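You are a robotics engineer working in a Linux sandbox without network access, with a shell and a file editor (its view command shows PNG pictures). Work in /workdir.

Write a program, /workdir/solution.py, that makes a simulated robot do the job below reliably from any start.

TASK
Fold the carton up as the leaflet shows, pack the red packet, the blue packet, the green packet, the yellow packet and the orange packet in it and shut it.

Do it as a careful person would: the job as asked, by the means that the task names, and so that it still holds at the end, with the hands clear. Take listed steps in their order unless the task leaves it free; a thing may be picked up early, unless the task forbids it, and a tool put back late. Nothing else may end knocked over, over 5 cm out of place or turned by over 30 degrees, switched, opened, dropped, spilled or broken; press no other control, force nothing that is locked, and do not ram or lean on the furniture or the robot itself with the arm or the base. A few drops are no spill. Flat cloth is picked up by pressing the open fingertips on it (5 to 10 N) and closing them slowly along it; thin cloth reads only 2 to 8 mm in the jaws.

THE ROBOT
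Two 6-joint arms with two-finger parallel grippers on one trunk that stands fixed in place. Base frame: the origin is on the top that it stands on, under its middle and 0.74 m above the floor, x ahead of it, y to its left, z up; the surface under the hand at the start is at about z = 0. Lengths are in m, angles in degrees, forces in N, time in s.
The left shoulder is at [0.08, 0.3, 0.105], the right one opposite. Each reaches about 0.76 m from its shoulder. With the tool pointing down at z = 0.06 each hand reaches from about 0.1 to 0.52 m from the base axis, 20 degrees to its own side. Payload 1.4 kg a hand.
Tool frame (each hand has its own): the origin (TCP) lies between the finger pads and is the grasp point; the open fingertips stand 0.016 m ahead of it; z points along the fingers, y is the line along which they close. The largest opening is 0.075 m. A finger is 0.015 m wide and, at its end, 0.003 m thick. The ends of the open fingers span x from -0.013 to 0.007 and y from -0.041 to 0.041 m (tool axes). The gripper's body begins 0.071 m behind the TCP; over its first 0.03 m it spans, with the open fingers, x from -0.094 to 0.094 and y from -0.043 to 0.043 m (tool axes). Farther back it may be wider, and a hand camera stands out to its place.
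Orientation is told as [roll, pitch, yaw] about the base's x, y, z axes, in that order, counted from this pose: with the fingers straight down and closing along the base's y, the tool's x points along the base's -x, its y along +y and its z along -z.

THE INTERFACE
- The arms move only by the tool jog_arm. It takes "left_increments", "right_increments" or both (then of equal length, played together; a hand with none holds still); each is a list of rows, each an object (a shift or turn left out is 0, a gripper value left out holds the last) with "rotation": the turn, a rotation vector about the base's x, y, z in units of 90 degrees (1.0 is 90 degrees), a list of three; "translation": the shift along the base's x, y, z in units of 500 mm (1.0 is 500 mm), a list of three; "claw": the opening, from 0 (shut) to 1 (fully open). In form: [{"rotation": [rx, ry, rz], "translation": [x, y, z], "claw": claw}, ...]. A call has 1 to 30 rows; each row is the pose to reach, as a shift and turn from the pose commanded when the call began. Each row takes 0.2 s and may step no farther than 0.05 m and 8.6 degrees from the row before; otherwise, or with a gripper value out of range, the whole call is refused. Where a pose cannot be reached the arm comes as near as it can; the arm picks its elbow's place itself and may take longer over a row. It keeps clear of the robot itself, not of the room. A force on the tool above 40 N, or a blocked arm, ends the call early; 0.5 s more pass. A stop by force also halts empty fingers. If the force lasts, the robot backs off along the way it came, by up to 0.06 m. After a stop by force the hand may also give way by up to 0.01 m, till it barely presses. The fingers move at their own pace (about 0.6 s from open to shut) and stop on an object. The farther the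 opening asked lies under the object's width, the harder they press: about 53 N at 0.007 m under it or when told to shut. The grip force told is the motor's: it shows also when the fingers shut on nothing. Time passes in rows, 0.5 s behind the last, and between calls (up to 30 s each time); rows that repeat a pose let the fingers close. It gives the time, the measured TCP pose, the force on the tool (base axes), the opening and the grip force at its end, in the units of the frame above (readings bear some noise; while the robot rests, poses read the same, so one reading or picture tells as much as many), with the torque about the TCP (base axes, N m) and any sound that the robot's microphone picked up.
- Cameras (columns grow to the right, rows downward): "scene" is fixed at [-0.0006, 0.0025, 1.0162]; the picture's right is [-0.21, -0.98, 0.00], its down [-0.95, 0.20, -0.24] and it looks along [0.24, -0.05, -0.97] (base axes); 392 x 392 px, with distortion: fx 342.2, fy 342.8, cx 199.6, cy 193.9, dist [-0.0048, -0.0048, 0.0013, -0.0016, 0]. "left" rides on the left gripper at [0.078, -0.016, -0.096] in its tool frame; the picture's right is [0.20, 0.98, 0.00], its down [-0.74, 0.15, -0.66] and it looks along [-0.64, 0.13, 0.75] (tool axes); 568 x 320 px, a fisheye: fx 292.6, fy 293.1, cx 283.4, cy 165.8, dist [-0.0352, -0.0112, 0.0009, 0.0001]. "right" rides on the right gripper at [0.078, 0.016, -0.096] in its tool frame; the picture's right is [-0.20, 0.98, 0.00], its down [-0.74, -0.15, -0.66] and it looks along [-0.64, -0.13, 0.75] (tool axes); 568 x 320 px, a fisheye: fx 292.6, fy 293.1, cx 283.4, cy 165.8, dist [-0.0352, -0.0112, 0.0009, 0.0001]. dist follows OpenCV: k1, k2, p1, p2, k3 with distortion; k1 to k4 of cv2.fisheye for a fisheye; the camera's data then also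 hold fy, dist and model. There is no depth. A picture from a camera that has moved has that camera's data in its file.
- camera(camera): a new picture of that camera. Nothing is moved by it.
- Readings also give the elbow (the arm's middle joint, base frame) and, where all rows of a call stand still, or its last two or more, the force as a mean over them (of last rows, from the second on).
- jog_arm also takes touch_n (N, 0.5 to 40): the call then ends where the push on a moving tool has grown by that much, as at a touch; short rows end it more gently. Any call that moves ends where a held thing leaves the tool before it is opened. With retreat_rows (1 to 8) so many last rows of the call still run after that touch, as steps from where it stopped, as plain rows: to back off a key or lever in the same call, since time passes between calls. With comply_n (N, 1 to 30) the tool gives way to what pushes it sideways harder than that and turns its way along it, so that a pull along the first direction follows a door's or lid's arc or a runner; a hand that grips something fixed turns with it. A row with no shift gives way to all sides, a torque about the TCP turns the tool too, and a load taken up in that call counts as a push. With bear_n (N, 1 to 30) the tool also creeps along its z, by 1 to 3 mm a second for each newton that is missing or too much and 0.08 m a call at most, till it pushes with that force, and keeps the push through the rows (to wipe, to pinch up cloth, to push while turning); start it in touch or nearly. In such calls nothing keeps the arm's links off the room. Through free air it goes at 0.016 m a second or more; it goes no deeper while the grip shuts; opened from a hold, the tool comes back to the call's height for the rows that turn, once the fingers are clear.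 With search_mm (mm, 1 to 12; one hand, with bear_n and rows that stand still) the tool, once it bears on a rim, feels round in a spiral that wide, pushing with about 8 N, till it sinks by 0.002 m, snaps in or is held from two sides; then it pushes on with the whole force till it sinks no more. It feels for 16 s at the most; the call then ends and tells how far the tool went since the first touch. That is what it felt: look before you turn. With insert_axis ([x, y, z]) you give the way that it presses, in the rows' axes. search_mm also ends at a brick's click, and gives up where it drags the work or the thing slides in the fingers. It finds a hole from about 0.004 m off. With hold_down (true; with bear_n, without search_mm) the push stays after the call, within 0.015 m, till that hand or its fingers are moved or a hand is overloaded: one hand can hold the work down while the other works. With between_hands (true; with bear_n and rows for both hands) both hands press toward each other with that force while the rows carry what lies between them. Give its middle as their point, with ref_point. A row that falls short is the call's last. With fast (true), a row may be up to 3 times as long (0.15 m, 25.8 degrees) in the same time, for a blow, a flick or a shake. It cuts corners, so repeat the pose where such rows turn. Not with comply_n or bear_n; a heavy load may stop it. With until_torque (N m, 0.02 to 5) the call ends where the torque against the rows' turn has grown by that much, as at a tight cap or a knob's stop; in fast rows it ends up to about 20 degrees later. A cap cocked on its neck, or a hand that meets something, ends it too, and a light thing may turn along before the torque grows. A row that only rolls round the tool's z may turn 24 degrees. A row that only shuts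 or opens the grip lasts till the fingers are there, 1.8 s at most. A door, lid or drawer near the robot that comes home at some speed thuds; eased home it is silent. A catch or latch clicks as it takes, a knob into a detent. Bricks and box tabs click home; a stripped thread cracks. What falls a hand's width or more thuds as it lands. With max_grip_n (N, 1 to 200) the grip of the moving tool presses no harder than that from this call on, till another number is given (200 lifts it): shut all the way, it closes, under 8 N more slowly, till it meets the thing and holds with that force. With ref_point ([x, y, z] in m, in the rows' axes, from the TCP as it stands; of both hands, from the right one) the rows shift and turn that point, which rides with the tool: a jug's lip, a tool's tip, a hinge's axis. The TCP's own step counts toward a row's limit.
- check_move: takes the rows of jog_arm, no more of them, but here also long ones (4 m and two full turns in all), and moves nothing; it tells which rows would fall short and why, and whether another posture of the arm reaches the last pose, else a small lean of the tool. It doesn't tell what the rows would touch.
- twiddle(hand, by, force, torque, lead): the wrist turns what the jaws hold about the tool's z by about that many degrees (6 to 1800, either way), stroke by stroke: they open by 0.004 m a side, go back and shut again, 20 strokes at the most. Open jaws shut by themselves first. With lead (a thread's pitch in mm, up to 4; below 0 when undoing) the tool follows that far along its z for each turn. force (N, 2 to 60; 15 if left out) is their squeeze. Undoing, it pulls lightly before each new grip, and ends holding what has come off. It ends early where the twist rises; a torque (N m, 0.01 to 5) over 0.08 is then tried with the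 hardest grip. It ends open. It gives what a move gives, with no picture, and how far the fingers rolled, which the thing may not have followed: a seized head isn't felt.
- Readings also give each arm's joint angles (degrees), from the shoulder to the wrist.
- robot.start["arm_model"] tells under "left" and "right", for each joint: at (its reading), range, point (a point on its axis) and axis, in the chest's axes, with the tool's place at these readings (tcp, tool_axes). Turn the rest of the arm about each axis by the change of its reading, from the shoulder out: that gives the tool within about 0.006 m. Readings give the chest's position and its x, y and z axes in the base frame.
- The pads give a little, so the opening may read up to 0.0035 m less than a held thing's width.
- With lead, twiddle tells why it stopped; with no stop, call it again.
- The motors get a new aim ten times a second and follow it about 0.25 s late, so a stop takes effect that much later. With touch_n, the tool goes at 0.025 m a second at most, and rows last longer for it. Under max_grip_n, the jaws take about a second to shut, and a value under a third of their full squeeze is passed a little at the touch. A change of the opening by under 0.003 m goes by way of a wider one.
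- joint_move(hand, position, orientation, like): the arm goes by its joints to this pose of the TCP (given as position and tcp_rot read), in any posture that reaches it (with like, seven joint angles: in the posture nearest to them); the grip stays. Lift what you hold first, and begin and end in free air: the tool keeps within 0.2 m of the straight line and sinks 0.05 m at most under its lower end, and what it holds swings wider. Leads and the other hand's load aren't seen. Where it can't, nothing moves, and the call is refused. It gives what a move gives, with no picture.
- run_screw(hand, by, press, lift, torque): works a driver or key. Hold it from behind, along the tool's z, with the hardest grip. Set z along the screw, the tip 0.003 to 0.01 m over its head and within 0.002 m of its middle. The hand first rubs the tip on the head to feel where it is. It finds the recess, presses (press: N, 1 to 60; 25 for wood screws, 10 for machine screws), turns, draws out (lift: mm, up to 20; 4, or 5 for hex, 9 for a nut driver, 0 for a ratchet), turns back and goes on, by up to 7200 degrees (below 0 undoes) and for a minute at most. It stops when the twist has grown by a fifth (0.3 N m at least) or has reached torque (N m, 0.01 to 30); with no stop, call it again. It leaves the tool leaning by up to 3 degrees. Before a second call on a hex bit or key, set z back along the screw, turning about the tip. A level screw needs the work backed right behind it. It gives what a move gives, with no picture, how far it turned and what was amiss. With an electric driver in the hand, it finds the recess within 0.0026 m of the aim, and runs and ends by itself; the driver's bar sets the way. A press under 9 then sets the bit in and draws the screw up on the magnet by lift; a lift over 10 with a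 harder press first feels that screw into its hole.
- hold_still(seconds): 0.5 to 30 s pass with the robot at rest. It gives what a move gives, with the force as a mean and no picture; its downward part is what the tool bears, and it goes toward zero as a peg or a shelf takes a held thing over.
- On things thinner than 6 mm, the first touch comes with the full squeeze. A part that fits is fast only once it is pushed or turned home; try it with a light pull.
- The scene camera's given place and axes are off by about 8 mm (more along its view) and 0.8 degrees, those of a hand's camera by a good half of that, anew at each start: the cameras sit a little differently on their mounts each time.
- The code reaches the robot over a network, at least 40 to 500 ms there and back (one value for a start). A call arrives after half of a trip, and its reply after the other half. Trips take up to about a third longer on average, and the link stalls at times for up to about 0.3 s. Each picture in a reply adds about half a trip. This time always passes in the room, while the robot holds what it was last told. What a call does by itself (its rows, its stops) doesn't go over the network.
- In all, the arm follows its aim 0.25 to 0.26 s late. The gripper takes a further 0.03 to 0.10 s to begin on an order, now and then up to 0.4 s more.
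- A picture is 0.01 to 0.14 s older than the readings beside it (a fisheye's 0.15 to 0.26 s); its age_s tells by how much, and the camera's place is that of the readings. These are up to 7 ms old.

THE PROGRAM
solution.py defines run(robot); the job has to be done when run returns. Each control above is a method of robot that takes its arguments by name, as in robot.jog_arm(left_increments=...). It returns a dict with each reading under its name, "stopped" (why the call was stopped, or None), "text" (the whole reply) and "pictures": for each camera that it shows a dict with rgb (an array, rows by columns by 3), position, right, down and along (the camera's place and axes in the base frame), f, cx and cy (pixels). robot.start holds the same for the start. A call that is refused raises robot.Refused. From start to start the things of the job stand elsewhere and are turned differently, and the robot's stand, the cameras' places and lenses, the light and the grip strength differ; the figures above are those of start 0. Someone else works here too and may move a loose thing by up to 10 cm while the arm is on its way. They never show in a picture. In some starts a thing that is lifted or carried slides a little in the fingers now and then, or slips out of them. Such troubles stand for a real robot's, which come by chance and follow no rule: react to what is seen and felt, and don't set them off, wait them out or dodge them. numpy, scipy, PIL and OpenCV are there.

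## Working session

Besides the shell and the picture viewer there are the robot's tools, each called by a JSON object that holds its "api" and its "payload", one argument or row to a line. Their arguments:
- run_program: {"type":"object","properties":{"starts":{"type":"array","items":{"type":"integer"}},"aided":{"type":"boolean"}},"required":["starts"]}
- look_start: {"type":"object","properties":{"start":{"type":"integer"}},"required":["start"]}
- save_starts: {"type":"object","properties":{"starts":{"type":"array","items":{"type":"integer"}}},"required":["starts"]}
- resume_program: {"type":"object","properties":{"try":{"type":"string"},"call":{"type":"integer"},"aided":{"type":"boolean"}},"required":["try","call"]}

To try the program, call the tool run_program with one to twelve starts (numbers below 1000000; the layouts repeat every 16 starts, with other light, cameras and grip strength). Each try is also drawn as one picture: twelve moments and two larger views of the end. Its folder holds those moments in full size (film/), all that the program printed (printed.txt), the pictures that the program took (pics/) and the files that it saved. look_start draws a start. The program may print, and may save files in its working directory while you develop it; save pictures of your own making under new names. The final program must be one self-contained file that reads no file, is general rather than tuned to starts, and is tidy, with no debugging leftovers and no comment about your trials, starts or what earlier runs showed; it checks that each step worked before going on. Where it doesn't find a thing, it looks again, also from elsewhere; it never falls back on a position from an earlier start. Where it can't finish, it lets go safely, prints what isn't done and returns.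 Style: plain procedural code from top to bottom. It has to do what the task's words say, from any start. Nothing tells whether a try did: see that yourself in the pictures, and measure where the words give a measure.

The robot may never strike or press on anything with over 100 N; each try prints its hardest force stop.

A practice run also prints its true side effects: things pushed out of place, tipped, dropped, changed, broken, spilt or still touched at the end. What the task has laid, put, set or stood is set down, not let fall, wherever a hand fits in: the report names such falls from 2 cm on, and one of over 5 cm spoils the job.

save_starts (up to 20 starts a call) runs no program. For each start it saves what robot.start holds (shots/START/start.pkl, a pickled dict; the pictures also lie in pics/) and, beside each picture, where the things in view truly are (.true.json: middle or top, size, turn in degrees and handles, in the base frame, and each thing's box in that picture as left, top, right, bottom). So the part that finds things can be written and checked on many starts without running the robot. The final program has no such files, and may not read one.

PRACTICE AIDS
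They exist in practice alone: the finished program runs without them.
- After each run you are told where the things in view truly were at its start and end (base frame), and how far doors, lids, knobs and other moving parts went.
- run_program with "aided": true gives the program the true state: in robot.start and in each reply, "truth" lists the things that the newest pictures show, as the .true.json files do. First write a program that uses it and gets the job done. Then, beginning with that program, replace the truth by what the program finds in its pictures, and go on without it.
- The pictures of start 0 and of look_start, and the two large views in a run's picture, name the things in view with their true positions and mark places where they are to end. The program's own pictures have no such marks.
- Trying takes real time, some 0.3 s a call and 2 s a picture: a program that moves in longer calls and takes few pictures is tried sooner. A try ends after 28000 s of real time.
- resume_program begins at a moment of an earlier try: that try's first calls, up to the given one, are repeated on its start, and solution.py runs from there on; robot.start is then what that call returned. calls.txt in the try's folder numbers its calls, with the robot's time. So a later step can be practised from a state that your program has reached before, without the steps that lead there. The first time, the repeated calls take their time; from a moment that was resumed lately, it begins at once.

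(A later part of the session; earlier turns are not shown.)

```bash
cd /workdir && cat src/main.py src/pack.py src/shut.py
```

```text
# ---------------------------------------------------------------- the job
def get_ready():
    find_carton()
    place_blank(0.012)
    calibrate()


def shut_box():
    attempt('shutting the lid', shut_lid, is_shut)


def run(robot):
    steps = [('finding the blank', get_ready),
             *((f'raising the {hand} side wall', raise_side, hand) for hand in HANDS),
             ('folding the ears', fold_ears),
             ('locking the front wall', close_front),
             ('folding the back wall, the wings and the flap', fold_lid),
             *((f'packing the {name} packet', pack_packet, name) for name in SIZES),
             ('shutting the lid', shut_box)]
    begin(robot)
    for k, (_, step, *arguments) in enumerate(steps):
        try:
            step(*arguments)
        except Unfinished as reason:
            print(f'Stopped: {reason}. Not done:', ', '.join(what for what, *_ in steps[k:]))
            let_go()
            break
    else:
        print('The carton is folded, packed and shut.')
    go_look('left', PARKED, 1)


# ---------------------------------------------------------------- packing
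BOARD_VIEWS = [(215, 250, 120, 0, -4, -20), (198, 380, 120, 0, -4, 30), (115, 450, 120, 0, -4, 70)]
# Where the packets lie side by side, in mm along the box's y.
ROW = {'red': 70, 'blue': 34, 'green': -69.5, 'yellow': -34, 'orange': -0.5}


def turn_box(goal):
    """Take the left wall and slide the open box round."""
    box = carton()
    at = lambda site, z=30: spot(site, 'left', 0, 97, z, 0, -8)
    move(left=[pose(at(box, 75), 0.45, pace=0.04), pose(at(box)), pose(claw=0, rows=3), pose(rows=2)], right=parked('right'))
    move(left=[pose(at(between(box, goal, k)), pace=0.01) for k in np.linspace(0, 1, 7)]
         + [pose(rows=2), pose(claw=0.3, rows=3), pose(), pose(at(goal, 75))])
    expect_at(goal)


def bring_box(goal):
    def check():
        inspect('left')
        return lies_at(goal, 0.025, 8)

    if not lies_at(goal, 0.025, 8):
        attempt('turning the box', lambda: turn_box(goal), check)


def sees(hand, name):
    fit = packet_in(take_view(hand), name)
    if fit:
        world['packets'][name] = packet_frame(fit['mean'])
    return bool(fit)


def corners(name):
    return apply(world['packets'][name], CORNERS * SIZES[name] / 1000)


def over_packet(name):
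    """The hand for a packet, and the frame on the table under the packet that suits this hand's wrist."""
    T = world['packets'][name]
    hand = 'left' if T[1, 3] > 0 else 'right'
    sites = [placed(*T[:2, 3], heading(T) + flip) for flip in (0, 180)]
    return hand, min(sites, key=lambda site: abs(joints_for(hand, spot(site, hand, 0, 0, 75, 0, 0))[5]))


def hovers_over(name):
    """Go above the place where the packet was last seen, and tell whether it shows right between the fingers."""
    for _ in range(4):
        hand, site = over_packet(name)
        if not (go_look(hand, (-10, 0, 75, 0, 0), 1, site) and sees(hand, name)):
            break
        if np.linalg.norm((world['packets'][name] - site)[:2, 3]) < 0.02:
            return True
    return False


def find_packet(name):
    if name in world['packets'] and hovers_over(name):
        return
    for claw in (1, 0):
        for places in (BOARD_VIEWS, OVERVIEWS):
            for hand in HANDS:
                if any(go_look(hand, place, claw) and sees(hand, name) and hovers_over(name) for place in places):
                    return
    raise Unfinished(f'the {name} packet is not to be seen')


def holds(hand):
    return arms[hand]['claw'] == 0 and 0.013 < arms[hand]['width'] < 0.032


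def carry(hand, way, tight=None):
    move(tight=tight, **{hand: way})
    if not holds(hand):
        raise Trouble('it is not in the fingers')


def pack(name):
    """Take a packet by its upper half and set it down in its place in the row; next to a wall the hand leans inward."""
    hand, site = over_packet(name)
    foot, top = np.percentile(corners(name)[:, 2], (20, 80)) * 1000
    grasp = frame(p=(0, 0, (top - foot - 9 - 75) / 1000)) @ inverse(site) @ spot(site, hand, 0, 0, 75, 0, 0)
    lean = 12 * np.sign(ROW[name]) * (abs(ROW[name]) > 50)

    def at(site, y, z, lean=0):
        return site @ frame(rx(np.radians(lean)), np.array([0, y, z + abs(lean) / 4]) / 1000) @ grasp

    def inside(z):
        return at(carton() @ placed(0.003, 0, 0), ROW[name] - lean * z / 100, z, lean)

    move(tight=0.002, **{hand: [pose(at(site, 0, foot + 30), 0.62), pose(at(site, 0, foot), pace=0.01)]})
    move(grip=25, **{hand: [pose(claw=0), pose(rows=5)]})
    try:
        carry(hand, pose(at(site, 0, 58), pace=0.012))
        carry(hand, [pose(at(carton(), 140 * SIDE[hand], 58)), pose(inside(58))])
        if not look([hand, other(hand)]):
            raise Trouble('the box is not under the hand')
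        carry(hand, [pose(inside(58)), pose(inside(28), pace=0.01)], 0.001)
        carry(hand, [pose(inside(0), pace=0.006), pose()])
    except Trouble:
        if holds(hand):
            move(**{hand: [*raised(hand, 0.07), pose(at(site, 0, 58)), pose(at(site, 0, foot), pace=0.01)]})
        raise
    move(grip=200, **{hand: [pose(claw=(arms[hand]['width'] + 0.0055) / OPENING), pose(rows=3)]})
    move(**{hand: [pose(inside(22), pace=0.006), pose(inside(65))]})
    world['packets'][name] = carton() @ placed(0, ROW[name] / 1000, 0)


def is_packed(name):
    """Look, and tell whether the packet lies in its place, clear of where the lid, its flap and its wings will come."""
    find_packet(name)
    points = apply(inverse(carton()), corners(name)) * 1000
    return (np.abs(points) < (60, 93, 40)).all() and np.abs(points[:, 1] - ROW[name]).max() < 28


def pack_packet(name):
    def step():
        if not lies_at(goal, 0.025, 8):
            bring_box(goal)
            find_packet(name)
        pack(name)

    goal = placed(0.195, np.clip(world['free side'], -0.02, 0.02), 0)
    bring_box(goal)
    find_packet(name)
    attempt(f'packing the {name} packet', step, lambda: is_packed(name), 8)


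# ---------------------------------------------------------------- shutting
LID_SHAPES = {'back': (88, 87, 85, 70, 50, 45, 25), 'lid': (93, 80, 62, 50, 42, 15, 0), 'flap': (85, 90, 62, 62, 62, 62, 62)}


def insist(hand, tolerance=0.003, most=9):
    """Bear on harder or softer till the loaded hand stands at its aim."""
    for _ in range(3):
        miss = apply(arms[hand]['aim'], TIP) - tip(hand)
        if np.linalg.norm(miss) < tolerance:
            return
        J = jacobian(hand, arms[hand]['read'])[:3]
        force = arms[hand]['force'][:3] + np.linalg.solve(J / STIFFNESS @ J.T + 0.0003 * np.eye(3), miss)
        move(**{hand: pose(force=force * min(1, most / np.linalg.norm(force)))})


def behind_lid(wall, angle, along, lean, gap=0, inward=0, down=0):
    """The right hand's upper finger on the outside of the lid; with the hand open, the lower one backs the box."""
    site = facing(carton())
    T = spot(site, 'right', 0, *on_lid(wall, angle, along, 3), lean, np.interp(wall, (30, 90), (8, -4)), finger=-gap / 2 - 1)
    return pose(T, gap / 75, toward(site, 'right', 0, -inward, -down))


def before_lid(y, z, lean=45, inward=0, down=0, **more):
    site = facing(carton())
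    return pose(spot(site, 'left', 0, y, z, lean, -8), 0, toward(site, 'left', 0, -inward, -down), **more)


def on_flap(lid, flap, off=3, **more):
    y, z = profile((45, 90), (123, 90 + lid), (21, 90 + lid + flap), (off, lid + flap))
    return before_lid(-y, z, **more)


def bring_lid_over():
    """Hold the front wall down, get under the lid and lead it over till the flap hangs above the front wall."""
    box, below = carton(), min(bend('back') + 0.7 * bend('lid'), 45) - 9
    move(left=[before_lid(70, 80, 55), before_lid(64, 58, 55), before_lid(64, 50, 55), before_lid(64, 50, 55, 1, 7, lead=0, rows=2)],
         right=[behind_lid(38, 0, 200, 30), behind_lid(below + 6, 0, 165, 50), behind_lid(below, 0, 145, 60)])
    move(right=[behind_lid(below, 0, 98, 60), behind_lid(45, 0, 98, 62), behind_lid(65, 0, 80, 60),
                behind_lid(85, 0, 60, 55, 0, 1), behind_lid(90, 15, 58, 50, 20, 2)])
    move(right=[behind_lid(90, 35, 59, 45, 45, 2, 1), behind_lid(90, 50, 60, 42, 70, 2, 1), behind_lid(90, 63, 60, 42, 75, 3, 2.5)])
    move(left=[before_lid(70, 55, 55), before_lid(100, 65), before_lid(100, 85)],
         right=pose(force=toward(facing(box), 'right', 0, -2, -3), lead=0))
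    expect('back', 89, 2)
    expect('lid', 61, 4)
    if not look(HANDS, ['flap']) or not lies_at(box, 0.02, 10):
        raise Trouble('the box has not stayed between the hands')


def shut_lid():
    """Bend the flap in behind the front wall while the lid comes down, and press the lid home."""
    bring_box(FOR_SHUTTING)
    bring_lid_over()
    site, flap = facing(carton()), bend('flap') - 3
    move(left=[on_flap(63, flap - 5, 20), on_flap(63, flap)])
    move(left=[on_flap(63, 75, inward=1, down=1), on_flap(63, 95, inward=3)])
    move(left=on_flap(65, 120, 0, inward=4, lean=50), right=pose(force=toward(site, 'right', 0, -5, -4)))
    insist('left')
    move(left=on_flap(72, 118, 0, inward=4, down=1, lean=50), right=behind_lid(90, 72, 61, 39, 75, 4, 3))
    move(left=on_flap(78, 112, 0, inward=4, down=1), right=behind_lid(90, 80, 62, 35, 75, 4, 3))
    move(left=before_lid(90, 60), right=behind_lid(90, 82, 62, 35, 75, 0, 3))
    move(right=[behind_lid(90, 85, 63, 33, 75, 0, 4), behind_lid(90, 91, 64, 30, 75, 0, 7)])
    rest(3)
    move(left=before_lid(120, 90), right=[behind_lid(90, 85, 55, 30, 75), pose(spot(site, 'right', 0, 130, 120, 30, -8))])


def is_shut():
    inspect('left', shapes=LID_SHAPES)
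    return bend('back') > 78 and bend('back') + bend('lid') > 171
```

```bash
cd /workdir && cat src/look.py src/fold.py src/find.py
```

```text
# ---------------------------------------------------------------- looking at the carton
# Fingertip x, y, z, lean, pitch and yaw of a hand whose camera sees the middle of the table.
OVERVIEWS = [(203, 95, 124, 0, -4, -75), (340, 130, 114, 0, 0, -100), (190, 120, 120, 5, -8, -35)]
FAR_VIEWS = [(200, 140, 155, -3, -17, -60), (310, 120, 135, 0, -22, -110), (230, 105, 130, 0, -22, -85)]
CLOSE_VIEWS = [(320, 100, 75, 25, -5, -45), (250, 50, 70, 55, -5, 0), (170, 70, 75, 25, -22, -8), (187, 96, 65, -8, -10, -13)]


def carton():
    return box_frame(known['mean'])


def bend(name):
    return known['mean'][BENDS[CREASES.index(name)]]


def expect(name, angle, spread=6.0):
    suppose([BENDS[CREASES.index(name)]], angle, spread)
    known['creep'][CREASES.index(name)] = min(2, 0.6 * spread)


def expect_at(box, spread=8.0):
    suppose(PLACE, (*box[:2, 3] * 1000, heading(box)), (spread, spread, spread / 2))


def take_view(hand):
    picture = world['robot'].camera(camera=hand)['pictures'][hand]
    return prepare(hand, picture, *({name: arms[name][key] for name in HANDS} for key in ('read', 'width')))


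def share_found(fit, names=tuple(PANELS)):
    chosen = np.isin(fit['names'], names)
    return fit['hits'][chosen].sum() / (fit['worth'][chosen].sum() + 1)


def best_fit(views, index, choices, spreads):
    """The best of the fits that start from each of these beliefs."""
    fits = []
    for choice in choices:
        before = {key: value.copy() for key, value in known.items()}
        suppose(index, choice, spreads)
        fits.append(fit_carton(views))
        known.update(before)
    return max(fits, key=lambda fit: fit['score'])


def look(hands, doubts=(), shapes=None, touched=True):
    """Bring the beliefs in line with new pictures, and tell whether they fit.

    All angles are tried for the creases in doubt; shapes gives sets of angles to try for a chain of creases.
    """
    views = [take_view(hand) for hand in hands]
    loose = np.r_[PLACE, BENDS, ARM[hands[0]][12:15]]
    drift = np.r_[5, 5, 2, known['creep']] * (1 if touched else 0.05)
    known['spread'][loose, loose] += np.r_[drift, [0.4] * 3] ** 2
    fit = fit_carton(views)
    if shapes:
        index = BENDS[[CREASES.index(name) for name in shapes]]
        fit = best_fit(views, index, zip(*shapes.values()), 8)
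        suppose(index, fit['mean'][index], 5)
    if share_found(fit) < 0.42:
        around = [(x, y, 0) for x in range(-90, 91, 45) for y in range(-90, 91, 45)]
        fit = best_fit(views, PLACE, known['mean'][PLACE] + around, (18, 18, 9))
        if share_found(fit) < 0.36:
            return False
        suppose(PLACE, fit['mean'][PLACE], (4, 4, 2))
        fit = fit_carton(views)
    for name in doubts:
        index = BENDS[CREASES.index(name)]
        angle = likeliest_angle(views, fit['mean'], index, -40 if 'ear' in name else 0)
        if abs(angle - fit['mean'][index]) > 4:
            rival = best_fit(views, [index], [angle], 4)
            if rival['score'] > fit['score'] + 1:
                fit = rival
                suppose([index], fit['mean'][index], 4)
    believe(fit)
    return True


def go_look(hand, place, claw=0, site=ROOM):
    """Bring a hand's camera to a place and park the other hand. Tells whether they got there."""
    try:
        move(**{hand: pose(spot(site, hand, *place), claw, pace=0.04), other(hand): parked(other(hand))})
    except Trouble as trouble:
        print('Going to look:', trouble)
        let_go()
        return False
    return True


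def inspect(hand, doubts=(), shapes=None):
    views = [(viewer, place) for viewer in (hand, other(hand)) for place in OVERVIEWS]
    for viewer, place in 2 * (views if carton()[1, 0] > -0.7 else [('left', place) for place in FAR_VIEWS]):
        if go_look(viewer, place) and look([viewer, other(viewer)], doubts, shapes):
            return
    raise Unfinished('the carton is not to be seen')


def find_carton():
    """Find the flat blank, and learn from it and from the fingers how the cameras and the joints truly lie."""
    found = False
    for hand in HANDS:
        for place in OVERVIEWS:
            go_look(hand, place, 1)
            view = take_view(hand)
            believe(fit_mount(view))
            fit = fit_carton([view]) if found else None
            if not found or share_found(fit) < 0.5:
                fit = best_fit([view], PLACE, blank_places(view), (15, 15, 4))
            if share_found(fit) > 0.5:
                believe(fit)
                found = True
    if not found:
        raise Unfinished('the blank is not to be seen')


def calibrate():
    for hand in HANDS:
        for place in CLOSE_VIEWS:
            go_look(hand, place)
            look([hand], touched=False)


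def attempt(what, step, check, tries=4):
    """Do a step, and again as long as its check tells that it has not worked."""
    for _ in range(tries):
        try:
            step()
        except Trouble as trouble:
            print(f'{what}: {trouble}')
            let_go()
        if check():
            return
    raise Unfinished(what + ' did not work')


def bent(hand, least, name, *doubts):
    """Look, and tell whether this crease stands at this angle at least."""
    inspect(hand, sorted((name, *doubts), key=CREASES.index))
    return bend(name) >= least


# ---------------------------------------------------------------- the side walls and the ears
def between(A, B, share):
    R = turn(share * turn_vector(B[:3, :3] @ A[:3, :3].T)) @ A[:3, :3]
    return frame(R, A[:3, 3] * (1 - share) + B[:3, 3] * share)


def lies_at(goal, far, turned):
    return all(np.less(apart(carton(), goal), (far, turned)))


def slide_blank(goal):
    """Slide the blank by its flat lid, under a fingertip of each hand."""
    box, ways = carton(), {}
    for hand in HANDS:
        at = lambda site, z: spot(site, hand, 138, 76, z, 27, -5)
        way = apply(at(goal, 3), TIP) - apply(at(box, 3), TIP)
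        force = 4.5 * way / (np.linalg.norm(way) + 0.004) + (0, 0, -5)
        ways[hand] = [pose(at(box, 75), 0, pace=0.04), pose(at(box, 16)), pose(at(box, 4), force=(0, 0, -5), rows=4),
                      pose(force=force), *(pose(at(between(box, goal, k), 4), force=force, pace=0.01) for k in (0.35, 0.7, 1.08)),
                      pose(rows=2), pose(at(goal, 8), rows=2), pose(at(goal, 70))]
    move(**ways)
    expect_at(goal, 14)


def place_blank(far=0.025, aside=0.027):
    """Bring the blank square between the arms, on the side of the table where its lid had room."""
    side = world.setdefault('free side', apply(carton(), (0.12, 0, 0))[1])
    goal = placed(0.178, np.clip(side, -aside, aside), 0)
    lies_well = lambda: lies_at(goal, far, 6) and abs(carton()[1, 3]) < aside + 0.014

    def check():
        inspect('left')
        return lies_well()

    if not lies_well():
        attempt('placing the blank', lambda: slide_blank(goal), check, 6)


def hold_down(site, hand, x=0, y=36, lean=32, press=16):
    at = lambda z: spot(site, hand, x, y, z, lean)
    return [pose(at(70), 0, pace=0.04), pose(at(16)), pose(at(5), rows=4), pose(force=(0, 0, -press), rows=3, lead=0)]


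def lift_side(hand, goal, press, lift):
    """Press a finger square against the side wall's edge and carry it up, so that it stays a little open."""
    box, start = carton(), bend(hand + ' side')

    def arc(angle, press, lift=0, out=0, rows=3, up=0):
        c, s = cos_sin(angle)
        T = spot(box, hand, 0, 96.5 + (45 + out) * c, 0.5 + up + (45 + out) * s, 5 - 0.3 * angle, 0, finger=37.5)
        return pose(T, 1, toward(box, hand, 0, -press * c, lift - 0.7 * press * s), rows=rows)

    def backing(press):
        return pose(force=toward(box, hand, 0, 0.4 * press, -20))

    beside = arc(0, 0, out=8)['aim']
    holder = backing(0) if arms[other(hand)]['force'].any() else hold_down(box, other(hand), press=20)
    move(**{other(hand): holder, hand: [above(beside, 0.06, 1), above(beside, 0.014), arc(0, 0, -6, 6, 4), pose()]})
    move(**{other(hand): backing(press), hand: [arc(0, press, -6, rows=5), pose(),
                                               *(arc(angle, press, min(lift, angle / 5)) for angle in range(0, goal, 4))]})
    for up in range(0, 16, 2):
        if astray(hand) > 0.03:
            raise Trouble('the finger slid off the edge')
        if tip(hand)[2] < 0.003 + 0.045 * cos_sin(goal - start)[1]:
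            move(**{hand: arc(goal, press, lift, rows=2, up=up)})
    rest(2)
    expect(hand + ' side', max(start, 0.66 * (goal - 14)))
    move(**{other(hand): backing(0), hand: [arc(0.8 * goal, press / 2), arc(0.6 * goal, 0), arc(0.6 * goal, 0, out=14)]})


def fold_side(hand, goal=148):
    """Get under the lifted side wall and push it well past upright, since it springs back."""
    box, start = carton(), bend(hand + ' side')
    at = lambda y, z: spot(box, hand, 0, y, z, 38, -6, finger=37.5)

    def place(angle, off=1.5):
        c, s = cos_sin(angle)
        y, z = (96.5 + 45 * c + off * s, 1.5 + 45 * s - off * c) - 8 * np.array(cos_sin(max(angle, 52)))
        return y, max(z, 5.5)

    def arc(angle):
        c, s = cos_sin(angle)
        push = np.interp(angle - start, (0, 15, 70), (1, 3.5, 5.5)) + np.interp(angle, (goal - 20, goal), (0, 5))
        return pose(at(*place(angle)), force=toward(box, hand, 0, -push * s, push * min(c, 0.6)), finger=37.5 * SIDE[hand], rows=2)

    y, z = place(start, 6)
    if not arms[other(hand)]['force'].any():
        move(**{other(hand): hold_down(box, other(hand)), hand: pose(at(y + 20, 70), 1, pace=0.04)})
    move(**{hand: [pose(at(y + 18, z + 10), 1, rows=3), pose(at(y + 14, z), rows=3), pose(at(y, z), rows=3)]})
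    move(**{hand: [arc(angle) for angle in np.arange(start + 4, 100, 10)]})
    expect(hand + ' side', max(start, 45), 15)
    if astray(hand) > 0.02:
        raise Trouble('the finger stuck under the wall')
    move(**{hand: [arc(angle) for angle in np.linspace(106, goal, 5)]})
    rest(4)
    move(**{hand: [pose(at(69, 32), rows=3), pose(at(88, 65), rows=3)],
            other(hand): [pose(), pose(), *raised(other(hand))]})
    for name, angle in (('side', 85), ('front ear', -12), ('back ear', -12)):
        expect(f'{hand} {name}', angle, 8)


def raise_side(hand):
    name = hand + ' side'

    def step():
        place_blank()
        if bend(name) < 4:
            lift_side(hand, 24, 19, 2.5)
        if bend(name) < 13:
            lift_side(hand, 42, 12, 3)
        fold_side(hand)

    attempt(f'raising the {name} wall', step, lambda: bent(hand, 80, name, hand + ' front ear', hand + ' back ear'), 6)


def fold_ear(hand, name):
    """Take an ear loosely between the fingers and twist it round its corner while the other hand holds the base down."""
    place_blank(aside=0.015 if name == 'right front ear' else 0.027)
    box, s, end, start = carton(), SIDE[hand], 1 if 'back' in name else -1, max(bend(name), 0.6 * bend(name))

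    def at(angle, z=24, askew=0):
        site = box @ hinged((end * 63.2, s * 99, 24), (0, s * 0.05, 1), -end * s * angle)
        return spot(site, hand, end * 100, 99, z, 0, -20, 180 * (end < 0) - end * askew)

    askew = max(0, 20 - start)
    move(**{other(hand): hold_down(box, other(hand), 0, 42, 30, 14),
            hand: [pose(at(start, 70, askew), 0.6, pace=0.04), pose(), pose(), pose(at(start, askew=askew))]})
    move(**{hand: [pose(at(start + askew), 0.06, rows=4)] + [pose(at(angle)) for angle in np.linspace(start + askew, 155, 10)[1:]]})
    rest(3)
    move(**{hand: [pose(at(angle)) for angle in (135, 115, 95)] + [pose(claw=0.25, rows=2), pose(at(95, 70))],
            other(hand): [pose()] * 3 + raised(other(hand))})
    expect(name, 88)


def fold_ears():
    for hand in HANDS:
        for name in (hand + ' back ear', hand + ' front ear'):
            attempt('folding the ' + name, lambda: fold_ear(hand, name), lambda: bent(hand, 78, name))


# ---------------------------------------------------------------- seeing the packets
SIZES = {'red': (82, 27, 20), 'blue': (78, 26, 18), 'green': (86, 28, 20), 'yellow': (70, 24, 18), 'orange': (74, 24, 17)}
# Hue, its spread and the least saturation.
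COLOURS = {'red': (0, 13, 0.58), 'blue': (215, 25, 0.3), 'green': (125, 45, 0.3), 'yellow': (48, 11, 0.7), 'orange': (25, 9, 0.76)}
CORNERS = np.array(list(np.ndindex(2, 2, 2))) - 0.5


def packet_frame(state):
    return frame(Rotation.from_euler('xyz', state[3:6], degrees=True).as_matrix(), state[:3] / 1000)


def outline_model(name):
    def model(view, guess):
        eye, corners = eye_frame(view, known['mean']), CORNERS * SIZES[name]
        pixels = project(view, apply(inverse(eye) @ packet_frame(guess), corners / 1000))
        rim = corners[cv2.convexHull(pixels.astype(np.float32), returnPoints=False)[:, 0]]
        lines = np.vstack([pieces(a, b, 3) for a, b in zip(rim, np.roll(rim, -1, 0))])
        return np.full(len(lines), name), lambda state: apply(inverse(eye) @ packet_frame(state), lines * (1 + state[6] / np.array(SIZES[name])))

    return model


def packet_in(view, name):
    """The frame of the packet, if a patch of its colour together with the pale label has its outline."""
    hue, saturation, value = cv2.split(cv2.cvtColor(cv2.GaussianBlur(view['rgb'] / np.float32(255), (0, 0), 0.7), cv2.COLOR_RGB2HSV))
    middle, spread, least = COLOURS[name]
    coloured = (np.abs((hue - middle + 180) % 360 - 180) < spread) & (saturation > least) & (value > 0.07)
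    closed = lambda mask: cv2.morphologyEx(mask.astype(np.uint8), cv2.MORPH_CLOSE, np.ones((5, 5), np.uint8))
    shape = dict(view, shades=np.float32(0.3) * np.dstack([closed(coloured | (saturation < 0.3))] * 2))
    points, pixels = ground(view, 0.018, 0.002)
    count, patches, sizes, _ = cv2.connectedComponentsWithStats(closed(sample(coloured * view['free'], pixels) > 0.5))
    best, found = 0, None
    for k in range(1, count):
        if 100 < sizes[k, cv2.CC_STAT_AREA] < 2000:
            (x, y), (long, wide), yaw = cv2.minAreaRect(np.float32(points[patches == k][:, :2] * 1000))
            ray = eye_frame(view, known['mean'])[:3, 3] * 1000 - (x, y, 18)
            root = np.diag([6.0, 6, 0, 1.5, 1.5, 8, 1.5])
            root[:3, 2] = 10 * ray / ray[2]
            for roll in (0, 90):
                fit = fit_lines([shape], outline_model(name), np.array([x, y, 18, roll, 0, yaw + 90 * (wide > long), 0]), root, 1)
                if fit['score'] - roll / 15 > best:
                    best, found = fit['score'] - roll / 15, fit
    return found
```

```bash
cd /workdir && cat src/front.py src/lid.py src/dev1.py; cat local.py ed.py
```

```text
# ---------------------------------------------------------------- the front wall
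CROSSWISE = placed(0.23, -0.01, -90)
LOCKED = {'front': 89.4, 'top': 80, 'inner': 99, 'left side': 89, 'right side': 89, 'left front ear': 90, 'right front ear': 90}
UNLOCKED = {'front': (25, 25, 25, 50, 50, 50, 50, 70), 'top': (2, 20, 42, 20, 55, 55, 65, 70), 'inner': (0, 10, 2, 10, 15, 45, 70, 85)}


def facing(box):
    """The carton's frame as the hands work on it from its front (left hand) and its back (right hand)."""
    return box @ frame(rz(np.pi / 2))


def nose_down(box, degrees):
    return box @ hinged((-66.5, 0, 1.5), (0, -1, 0), degrees)


def profile(*links):
    """y and z, seen from the side, of the end of links (length, angle) that start at a crease of the base."""
    return (66.5, 1.5) + sum(length * np.array(cos_sin(angle)) for length, angle in links)


def front_is_flat():
    return bend('front') < 17 and bend('top') + bend('inner') < 18


def swing_box():
    """Take the left wall and slide the box round, its lid in the air; tipping it on the way bends the front wall up."""
    box, midway = carton(), placed(0.225, -0.032, -44)
    at = lambda site, z=22: spot(site, 'left', 0, 99, z, 1, -8)
    slide = lambda A, B: [pose(at(nose_down(between(A, B, k), 13))) for k in np.linspace(0, 1, 5)]
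    move(left=[pose(at(box, 70), 0.5, pace=0.04), pose(at(box)), pose(claw=0, rows=3), pose(rows=2)], right=parked('right'))
    if front_is_flat():
        move(left=slide(box, midway) + [pose(at(nose_down(midway, a)), force=(0, 0, -a / 12)) for a in (25, 40, 55)])
        rest(3)
        move(left=[pose(at(nose_down(midway, a))) for a in (40, 25)])
        expect('front', 24)
        box = midway
    goal = CROSSWISE @ placed(0, 0, -2)
    move(left=slide(box, goal) + [pose(at(goal), rows=3), pose(), pose(claw=0.4, rows=3), pose(), pose(at(goal, 70))])
    expect_at(CROSSWISE)
    for name in ('base', 'back', 'lid'):
        expect(name, 1.5, 3)


def turn_crosswise():
    lies_well = lambda: lies_at(CROSSWISE, 0.03, 10) and not front_is_flat()

    def check():
        inspect('left', ['front'])
        return lies_well()

    if not lies_well():
        attempt('turning the carton', swing_box, check)


def on_inner(wall, over, along, off=0):
    """y and z of a point on the inner wall, which stands at the angle over to the front wall; off counts outward."""
    return profile((45, wall), (6.8, wall + min(over, 90)), (along, wall + over), (off, wall + over - 90))


def crease_top():
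    """Take the inner wall between the fingers and bend it round one fingertip at the front wall's upper crease."""
    turn_crosswise()
    site, start = facing(carton()), bend('front')

    def at(wall, lean, gap, out=0, lift=0):
        c, s = cos_sin(lean)
        y, z = on_inner(wall, 0, -12, -2 - lift) + out * np.array((s, c))
        return pose(spot(site, 'left', 48, y, z, lean, -15, finger=-gap / 2), gap / 75)

    entry = lambda along: pose(spot(site, 'left', 48, *on_inner(start, 0, along, -4), 52, -15), 0.45)
    move(right=hold_down(site, 'right', -15, 48, 42, 20),
         left=[above(entry(62)['aim'], 0.08, 0.45), entry(62), entry(10), at(28, 48, 26, lift=4)])
    move(left=[at(30, 30, 24), at(22, 5, 24), at(14, -15, 24), at(8, -28, 22)])
    rest(3)
    move(left=[at(16, -5, 24), at(22, 10, 30), at(22, 10, 30, 62)], right=[pose(), pose(), *raised('right')])
    for name, angle in (('front', 26), ('top', 35), ('inner', 2)):
        expect(name, angle)


def roll_front():
    """Push the front wall up and the inner wall over the ears, till a finger stands on each side of the two."""
    site, wall, over = facing(carton()), bend('front'), bend('top') + bend('inner')

    def behind(wall, over, along=31, off=3):
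        y, z = on_inner(wall, over, along, off)
        total = wall + over
        gap = np.interp(total, (125, 170), (0, 1)) * max(0, np.interp(total, (208, 240), (96, 78)) - y)
        T = spot(site, 'left', 48, y, z, np.interp(total, (80, 130, 210), (40, 30, 3)), finger=-gap / 2)
        return pose(T, gap / 75, (0, 0, -np.interp(total, (110, 150, 190, 250), (0, 2, 7, 4))), rows=2)

    def astride(wall, off=2, along=32, lean=50, gap=55, down=0):
        T = spot(site, 'left', 48, *profile((along, wall), (off, 0)), lean, finger=gap / 2)
        return pose(T, gap / 75, (0, 0, -down), rows=2)

    if wall < 42 or wall + over < 100:
        stages = [(22, 55), (35, 62), (50, 64), (64, 66), (76, 70), (84, 80), (86, 95), (87, 108), (87, 120), (87, 135), (88, 150)]
        way = [behind(wall, over, 60, 20), behind(wall, over, off=10), *(behind(*stage) for stage in stages if sum(stage) > wall + over)]
    else:
        way = [astride(wall, 55, 40), astride(wall, 6), astride(75), astride(90), astride(90, 2, 33, 30, 45, 2),
               astride(90, 3, 30, 15, 42, 6), astride(90, 6, 22, 3, 37, 5)]
    move(right=hold_down(site, 'right', -15, 48, 42, 24), left=[above(way[0]['aim'], 0.1, way[0]['claw']), *way[:2]])
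    move(left=way[2:])
    rest(1)


def latch_front():
    """Squeeze the inner wall against the front wall, then rock the grip inward, which drives the tabs down into the base."""
    box, clicks = carton(), world['clicks']

    def at(y, z, lean, gap, down=2, twist=0, rows=3):
        return pose(spot(facing(box), 'left', 48, y, z, lean), gap / 75, (0, 0, -down), rows=rows, torque=twist * box[:3, 1])

    move(left=at(58, 20, 0, 28), right=raised('right') + [parked('right')])
    move(left=[at(60, 18, -10, 22, 2, 0.2), at(62, 19, -10, 15, 2, 0.4)])
    for gap in (6, 5, 4, 5):
        move(left=[at(63, 22, -3, 12), at(64, 24, 3, 11), at(64, 24, 3, gap, 2, -0.2)])
        move(left=[at(64, 23, 0, gap, 10, 0.3, 2), at(65, 22, -12, gap + 2.5, 16, 0.8, 5)])
        if world['clicks'] > clicks:
            world['latched'] = True
            for name, angle in LOCKED.items():
                expect(name, angle, 0.5)
            break
    move(left=[at(63, 20, -4, 18, 0), at(66, 20, 0, 75, 0, rows=5), at(66, 80, 0, 75, 0)])
    expect_at(box, 10)


def close_front():
    def step():
        if bend('top') + bend('inner') < 18:
            crease_top()
            inspect('left', ['front', 'top'])
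        turn_crosswise()
        roll_front()
        latch_front()

    def check():
        inspect('left', shapes=None if world['latched'] else UNLOCKED)
        return world['latched']

    attempt('locking the front wall', step, check, 6)


# ---------------------------------------------------------------- the back wall and the lid
FOR_WINGS, FOR_SHUTTING = placed(0.27, 0.02, -108), placed(0.265, 0.02, -85)


def on_lid(wall, lid, along, off=0):
    """y and z of a point on the lid, seen from the side; off counts outward."""
    return profile((45, wall), (along, wall + lid), (off, wall + lid - 90))


def at_front(box, z=22):
    return spot(facing(box), 'left', 45, 63, z, 0, -5)


def take_front(goal=None):
    """Take the front wall with the left hand, and slide the tray to the goal."""
    box = carton()
    way = [pose(at_front(box, 75), 0.5, pace=0.04), pose(at_front(box)), pose(claw=0.07, rows=3), pose(rows=2)]
    if goal is not None:
        way += [pose(at_front(goal), rows=4), pose(force=(0, 0, -3), lead=0)]
        expect_at(goal)
    move(left=way)


def leave_front():
    move(left=[pose(claw=0.45, force=(0, 0, 0), rows=3), pose(), *raised('left', 0.075)])


def raise_back():
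    """Tip the tray by its front wall, catch the lid on a finger and push the back wall up against the ears."""
    def behind(site, y, z, lean, gap=75, pitch=0):
        return pose(spot(facing(site), 'right', -25, y, z, lean, pitch, finger=gap / 2), gap / 75)

    box, goal = carton(), placed(0.26, 0, -88)
    tipped = nose_down(goal, 22)
    take_front()
    move(left=[pose(at_front(nose_down(box, 22))), pose(at_front(tipped))], right=behind(tipped, 290, -25, 62))
    move(right=behind(tipped, 228, -28, 62))
    move(left=pose(at_front(goal), force=(0, 0, -3), rows=5), right=behind(goal, *on_lid(35, 0, 108), 58))
    move(right=[behind(goal, *on_lid(wall, lid, 104, 2), lean, 50, -15)
                for wall, lid, lean in ((55, 0, 52), (72, 0, 45), (90, 0, 40), (90, 12, 35))])
    rest(3)
    move(right=[behind(goal, *on_lid(wall, 0, along, 2), 45, 60) for wall, along in ((80, 104), (60, 105), (38, 115), (38, 180))])
    leave_front()
    expect_at(goal)
    expect('base', 0, 0.05)
    expect('back', 44)
    expect('lid', 1, 3)


def fold_wing(name):
    """Take a wing by its corner and twist it in."""
    side, start, rests = SIDE[name.split()[0]], bend(name), bend('back') + 0.7 * bend('lid')

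    def at(wall, angle, along=205):
        wing = FOR_WINGS @ hinged((66.6, 0, 1.5), (0, -1, 0), wall) @ hinged((173, side * 91.9, 1.5), (side, 0, 0), angle)
        R = wing[:3, :3] @ np.array([[0, 0, -1], [-side, 0, 0], [0, side, 0]])
        return frame(R, apply(wing, np.array([along, side * 123, 1.5]) / 1000) - R @ TIP)

    first = max(12, start)
    take_front(FOR_WINGS)
    move(right=[pose(at(55, max(50, start), 295), 0.7, pace=0.04), pose(at(rests + 2, first + 3, 245)), pose(at(rests, first))])
    move(right=[pose(at(48, first), 0, rows=4), pose(rows=2)] + [pose(at(min(40 + a / 3, 60), a)) for a in np.linspace(first + 18, 160, 10)])
    rest(3)
    move(right=[pose(at(wall, a)) for wall, a in ((58, 140), (52, 120), (46, 97))] + [pose(claw=0.25, rows=3), pose(at(46, 90, 295))])
    leave_front()
    expect(name, 88)


def fold_flap():
    wall, start = bend('back') + 0.7 * bend('lid'), bend('flap')

    def at(wall, angle, out=14):
        return spot(facing(FOR_WINGS), 'right', -10, *profile((168, wall), (out, wall + angle)), 90 - wall - angle, -20)

    take_front(FOR_WINGS)
    move(right=[pose(at(wall, min(start, 25), 55), 0.8, pace=0.04), pose(at(wall, start))])
    move(right=[pose(claw=0, rows=4), pose(rows=2)] + [pose(at(wall + (18 - wall) * k, start + (108 - start) * k)) for k in np.linspace(0.2, 1, 5)])
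    rest(3)
    move(right=[pose(at(22, 75)), pose(at(wall - 12, 55), 0.2, rows=3), pose(at(wall - 2, 35, 20), 0.7), pose(at(wall - 2, 25, 55))])
    leave_front()
    expect('back', 27)
    expect('flap', 60)


def fold_lid():
    attempt('raising the back wall', raise_back, lambda: bent('left', 34, 'back'))
    for name in ('right wing', 'left wing'):
        attempt('folding the ' + name, lambda: fold_wing(name), lambda: bent('left', 80, name))
    attempt('folding the flap', fold_flap, lambda: bent('left', 50, 'flap', 'back'))

import pickle, time, sys, base64
np.set_printoptions(precision=1,suppress=True,linewidth=170)
LOG=[]; TRUE={}; STATES={}; NOTES=open('notes.txt','w'); RESUME=None
def note(*w): NOTES.write(' '.join(map(str,w))+'\n');NOTES.flush()
import builtins
def print(*w): note('PRINT',*w)
class Spy:
    def __init__(s,r): s.r=r; s.Refused=r.Refused; s.start=r.start; s.n=0
    def __getattr__(s,name):
        def call(**kw):
            if 'aim' in arms['left']: STATES[s.n]=pickle.dumps((known,{k:v for k,v in world.items() if k not in('robot','reply')},CLAW))
            r=getattr(s.r,name)(**kw); s.n+=1; CLAW.update({h:kw[h+'_increments'][-1]['claw'] for h in HANDS if h+'_increments' in kw})
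            for t in r.get('truth',[]): TRUE[t['name'].replace('carton ','')]=dict(t,n=s.n)
            if name=='camera': LOG.append((kw['camera'],r['pictures'][kw['camera']],{h:dict(a) for h,a in arms.items()},dict(TRUE),s.n,STATES[s.n-1]))
            for l in r['text'].split('\n'):
                if l and not l.startswith(('left_','right_','chest','clock','taken')) and not re.search('joints allow|stops so far',l): note('   !',s.n,name,re.sub('approached as far as the arm can: |; the commanded.*|; shor.*','',l))
            return r
        return call
CLAW={}
SHORT={'left side':'LS','right side':'RS','left front ear':'LF','right front ear':'RF','left back ear':'LB','right back ear':'RB','front wall':'F','wall top':'T','inner wall':'I','back wall':'B','lid':'L','lid flap':'P','left lid wing':'LW','right lid wing':'RW'}
MINE=dict(zip(CREASES,'X F T I B L P LS RS LF RF LB RB LW RW'.split()))
def restore(k,w):
    world.update(w)
    if 'creep' not in k:
        k=dict(mean=np.insert(k['mean'],59,0),spread=np.insert(np.insert(k['spread'],59,0,0),59,0,1));k['spread'][59,59]=1e-4;world['latched']=bool(w['locked'])
        k['creep']=np.where((abs(k['mean'][BENDS])>1)&~np.isin(CREASES,w['locked']),2,.3);k['creep'][0]=.01
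    known.update(k)
def true_box():
    if 'carton' not in TRUE: return carton()
    c=TRUE['carton'];return placed(*c['centre'][:2],c['yaw']+90)
LAST={};I=lambda v:','.join('%d'%x for x in np.round(v))
def say(label='',hands=HANDS):
    n=world['robot'].n;B=inverse(true_box());r=world['reply'];out=[]
    if 'carton' in TRUE:
        c=TRUE['carton'];now={'box':I([*(np.array(c['centre'])*1000),c['yaw']+90,c['tilt']]),**{SHORT[k]:'%d'%round(t['now']) for k,t in sorted(TRUE.items()) if k in SHORT}}
        now.update({k[:3]:I([*(np.array(t['centre'])*1000),t['yaw'],t['tilt']]) for k,t in TRUE.items() if k.endswith('packet') and 'centre' in t})
        out=['%s=%s'%(k,v) for k,v in now.items() if LAST.get(k,'0')!=v];LAST.update(now)
    note(n,label,*out,*['| %s %s e%s f%s w%.0f/%.0f'%(h[0],I(apply(B,tip(h))*1000),I(B[:3,:3]@(tip(h)-apply(arms[h]['aim'],TIP))*1000),I(B[:3,:3]@r[h+'_ft_force']),r[h+'_gripper_width']*1000,r.get(h+'_gripper_force',0)) for h in hands])
def snap(*cams):
    for cam in cams: world['robot'].camera(camera=cam)
_move,_rest,_look,_believe=move,rest,look,believe
def move(**k):
    label=sys._getframe(1).f_code.co_name
    try: _move(**k)
    finally:
        if label!='go_look': say(label,[h for h in HANDS if h in k])
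def rest(t): _rest(t);say('rest',())
def believe(fit): _believe(fit);LAST['fit']=fit
def look(hand,doubts=(),shapes=None,**k):
    t=time.process_time();ok=_look(hand,doubts,shapes,**k);out=[];doubts=[*doubts,*(shapes or ())]
    if 'carton' in TRUE:
        c=TRUE['carton'];out=['err',I(known['mean'][PLACE]-[c['centre'][0]*1000,c['centre'][1]*1000,(c['yaw']+270)%360-180])]
    T={SHORT[k]:t['now'] for k,t in TRUE.items() if k in SHORT and t['n']>=world['robot'].n-1}
    out+=['%s=%d'%(k,round(bend(n)))+('(%+d)'%round(bend(n)-T[k]) if k in T else '') for n,k in MINE.items() if n in doubts or abs(bend(n)-T.get(k,bend(n)))>4]
    note(world['robot'].n,'LOOK',hand[0][0],'%.2f'%share_found(LAST['fit']) if ok else 'LOST',I(known['mean'][PLACE]),*out,'%.0fs'%(time.process_time()-t));return ok
_packet_in=packet_in
def packet_in(view,name):
    f=_packet_in(view,name);t=TRUE.get(name+' packet')
    if f: note(world['robot'].n,'SEES',name,'%.2f %d'%(share_found(f,[name]),f['score']),I(f['mean']),*(['err',I([*(f['mean'][:3]-np.array(t['centre'])*1000),(f['mean'][5]-t['yaw']+90)%180-90])] if t and 'centre' in t else []))
    else: note(world['robot'].n,'SEES no',name)
    return f
_run,_begin=run,begin
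def begin(robot): pass
def main(): _run(None)
def run(robot):
    _begin(Spy(robot))
    for t in robot.start.get('truth',[]): TRUE.setdefault(t['name'].replace('carton ',''),dict(t,n=0))
    if RESUME:
        k,w,c=pickle.loads(base64.b64decode(RESUME[1]));restore(k,w);world['robot'].n+=RESUME[0]
        for h in HANDS: take_over(h);arms[h].update(aim=tool(h),claw=c[h])
    try: main()
    except (Trouble,Unfinished) as e: note('TROUBLE',e)
    finally: pickle.dump(LOG,open('log.pkl','wb'));world['robot'].hold_still(seconds=.5);pickle.dump(STATES,open('states.pkl','wb'))
"""python3 local.py 'code of main' 'dict(robot options)' 'regex of labels to draw' 'views'"""
import sys,re,os,time,sim,io,numpy as np
from mont import mont
def trial(code,opts,pat='^$',views=((200,35),),out=sys.stdout,patch=''):
    G={'__name__':'prog','OUT':out};os.chdir('/workdir')
    for f in 'kin cam see mot look fold front lid find pack shut main dev1'.split(): exec(compile(open(f'src/{f}.py').read().replace("open('notes.txt','w')","OUT").replace("finally: pickle.dump(LOG","finally: 0#"),f,'exec'),G)
    R=sim.Robot(**opts);say=G['say'];G['ARM_MEAN'][:]=[0]*16;rng=R.rng;G['R']=R;nz=opts.get('noise',0)/.3
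    def say2(label='',*a):
        say(label,*a)
        t=['%s %d'%x for x in R.touched.items() if not re.search(os.environ.get('MUTE','^$'),x[0])];R.touched={}
        if os.environ.get('CARD'):
            f=np.zeros(6);D={}
            for i,(a,b) in enumerate(R.d.contact.geom):
                sim.mujoco.mj_contactForce(R.m,R.d,i,f);k=R.m.geom(a).name+'-'+R.m.geom(b).name
                if not re.search('_|table|board',k): D[k]=D.get(k,0)+f[0]
            t+=['%s %.1f'%x for x in D.items() if x[1]>.2]
        if t: G['note']('     ',*t)
        if re.search(pat,label): R.shot(label,views)
    def look(hand='left',doubts=(),shapes=None,**k):
        B=R.box();G['known']['mean'][G['PLACE']]=np.r_[B[:2,3]*1000,np.degrees(np.arctan2(B[1,0],B[0,0]))]+rng.normal(0,nz,3)*(.7,.7,.4);A=R.angles()
        for n,k in G['MINE'].items(): k=='X' or G['expect'](n,A[k]+rng.normal(0,nz))
        return True
    def sees(hand,name):
        b=R.d.body(name+' packet');G['world']['packets'][name]=G['frame'](b.xmat.reshape(3,3).copy(),b.xpos+rng.normal(0,nz*.002,3));G['note']('   ',name,(G['apply'](G['inverse'](R.box()),b.xpos)*1000).round());return True
    G.update(sees=sees,say=say2,snap=lambda *c:0,look=look);exec(patch,G);exec('def main():\n look();'+code,G)
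    try: G['run'](R)
    finally:
        if R.film: mont(R.film,'v/m.png',min(len(R.film),4 if len(R.film)>6 else 3))
    return R
if __name__=='__main__':
    t=time.time();R=trial(sys.argv[1],eval(sys.argv[2]),*sys.argv[3:4],*map(eval,sys.argv[4:5]));print('%.0f s in %.0f s'%(R.d.time,time.time()-t))
def sub(f,a,b):
    s=open('/workdir/src/'+f).read();assert s.count(a)==1,(f,a,s.count(a));open('/workdir/src/'+f,'w').write(s.replace(a,b))
def fun(f,text):
    """replace (or append) the top-level functions given in text"""
    import re
    s=open('/workdir/src/'+f).read()
    for part in re.split(r'\n\n\n(?=def )',text.strip('\n')):
        name=re.match(r'def (\w+)',part)[1]
        m=re.search(r'^def %s\(.*?(?=\n\n\n|\n*\Z)'%name,s,re.S|re.M)
        s=s[:m.start()]+part+s[m.end():] if m else s.rstrip('\n')+'\n\n\n'+part+'\n'
    open('/workdir/src/'+f,'w').write(s)
```

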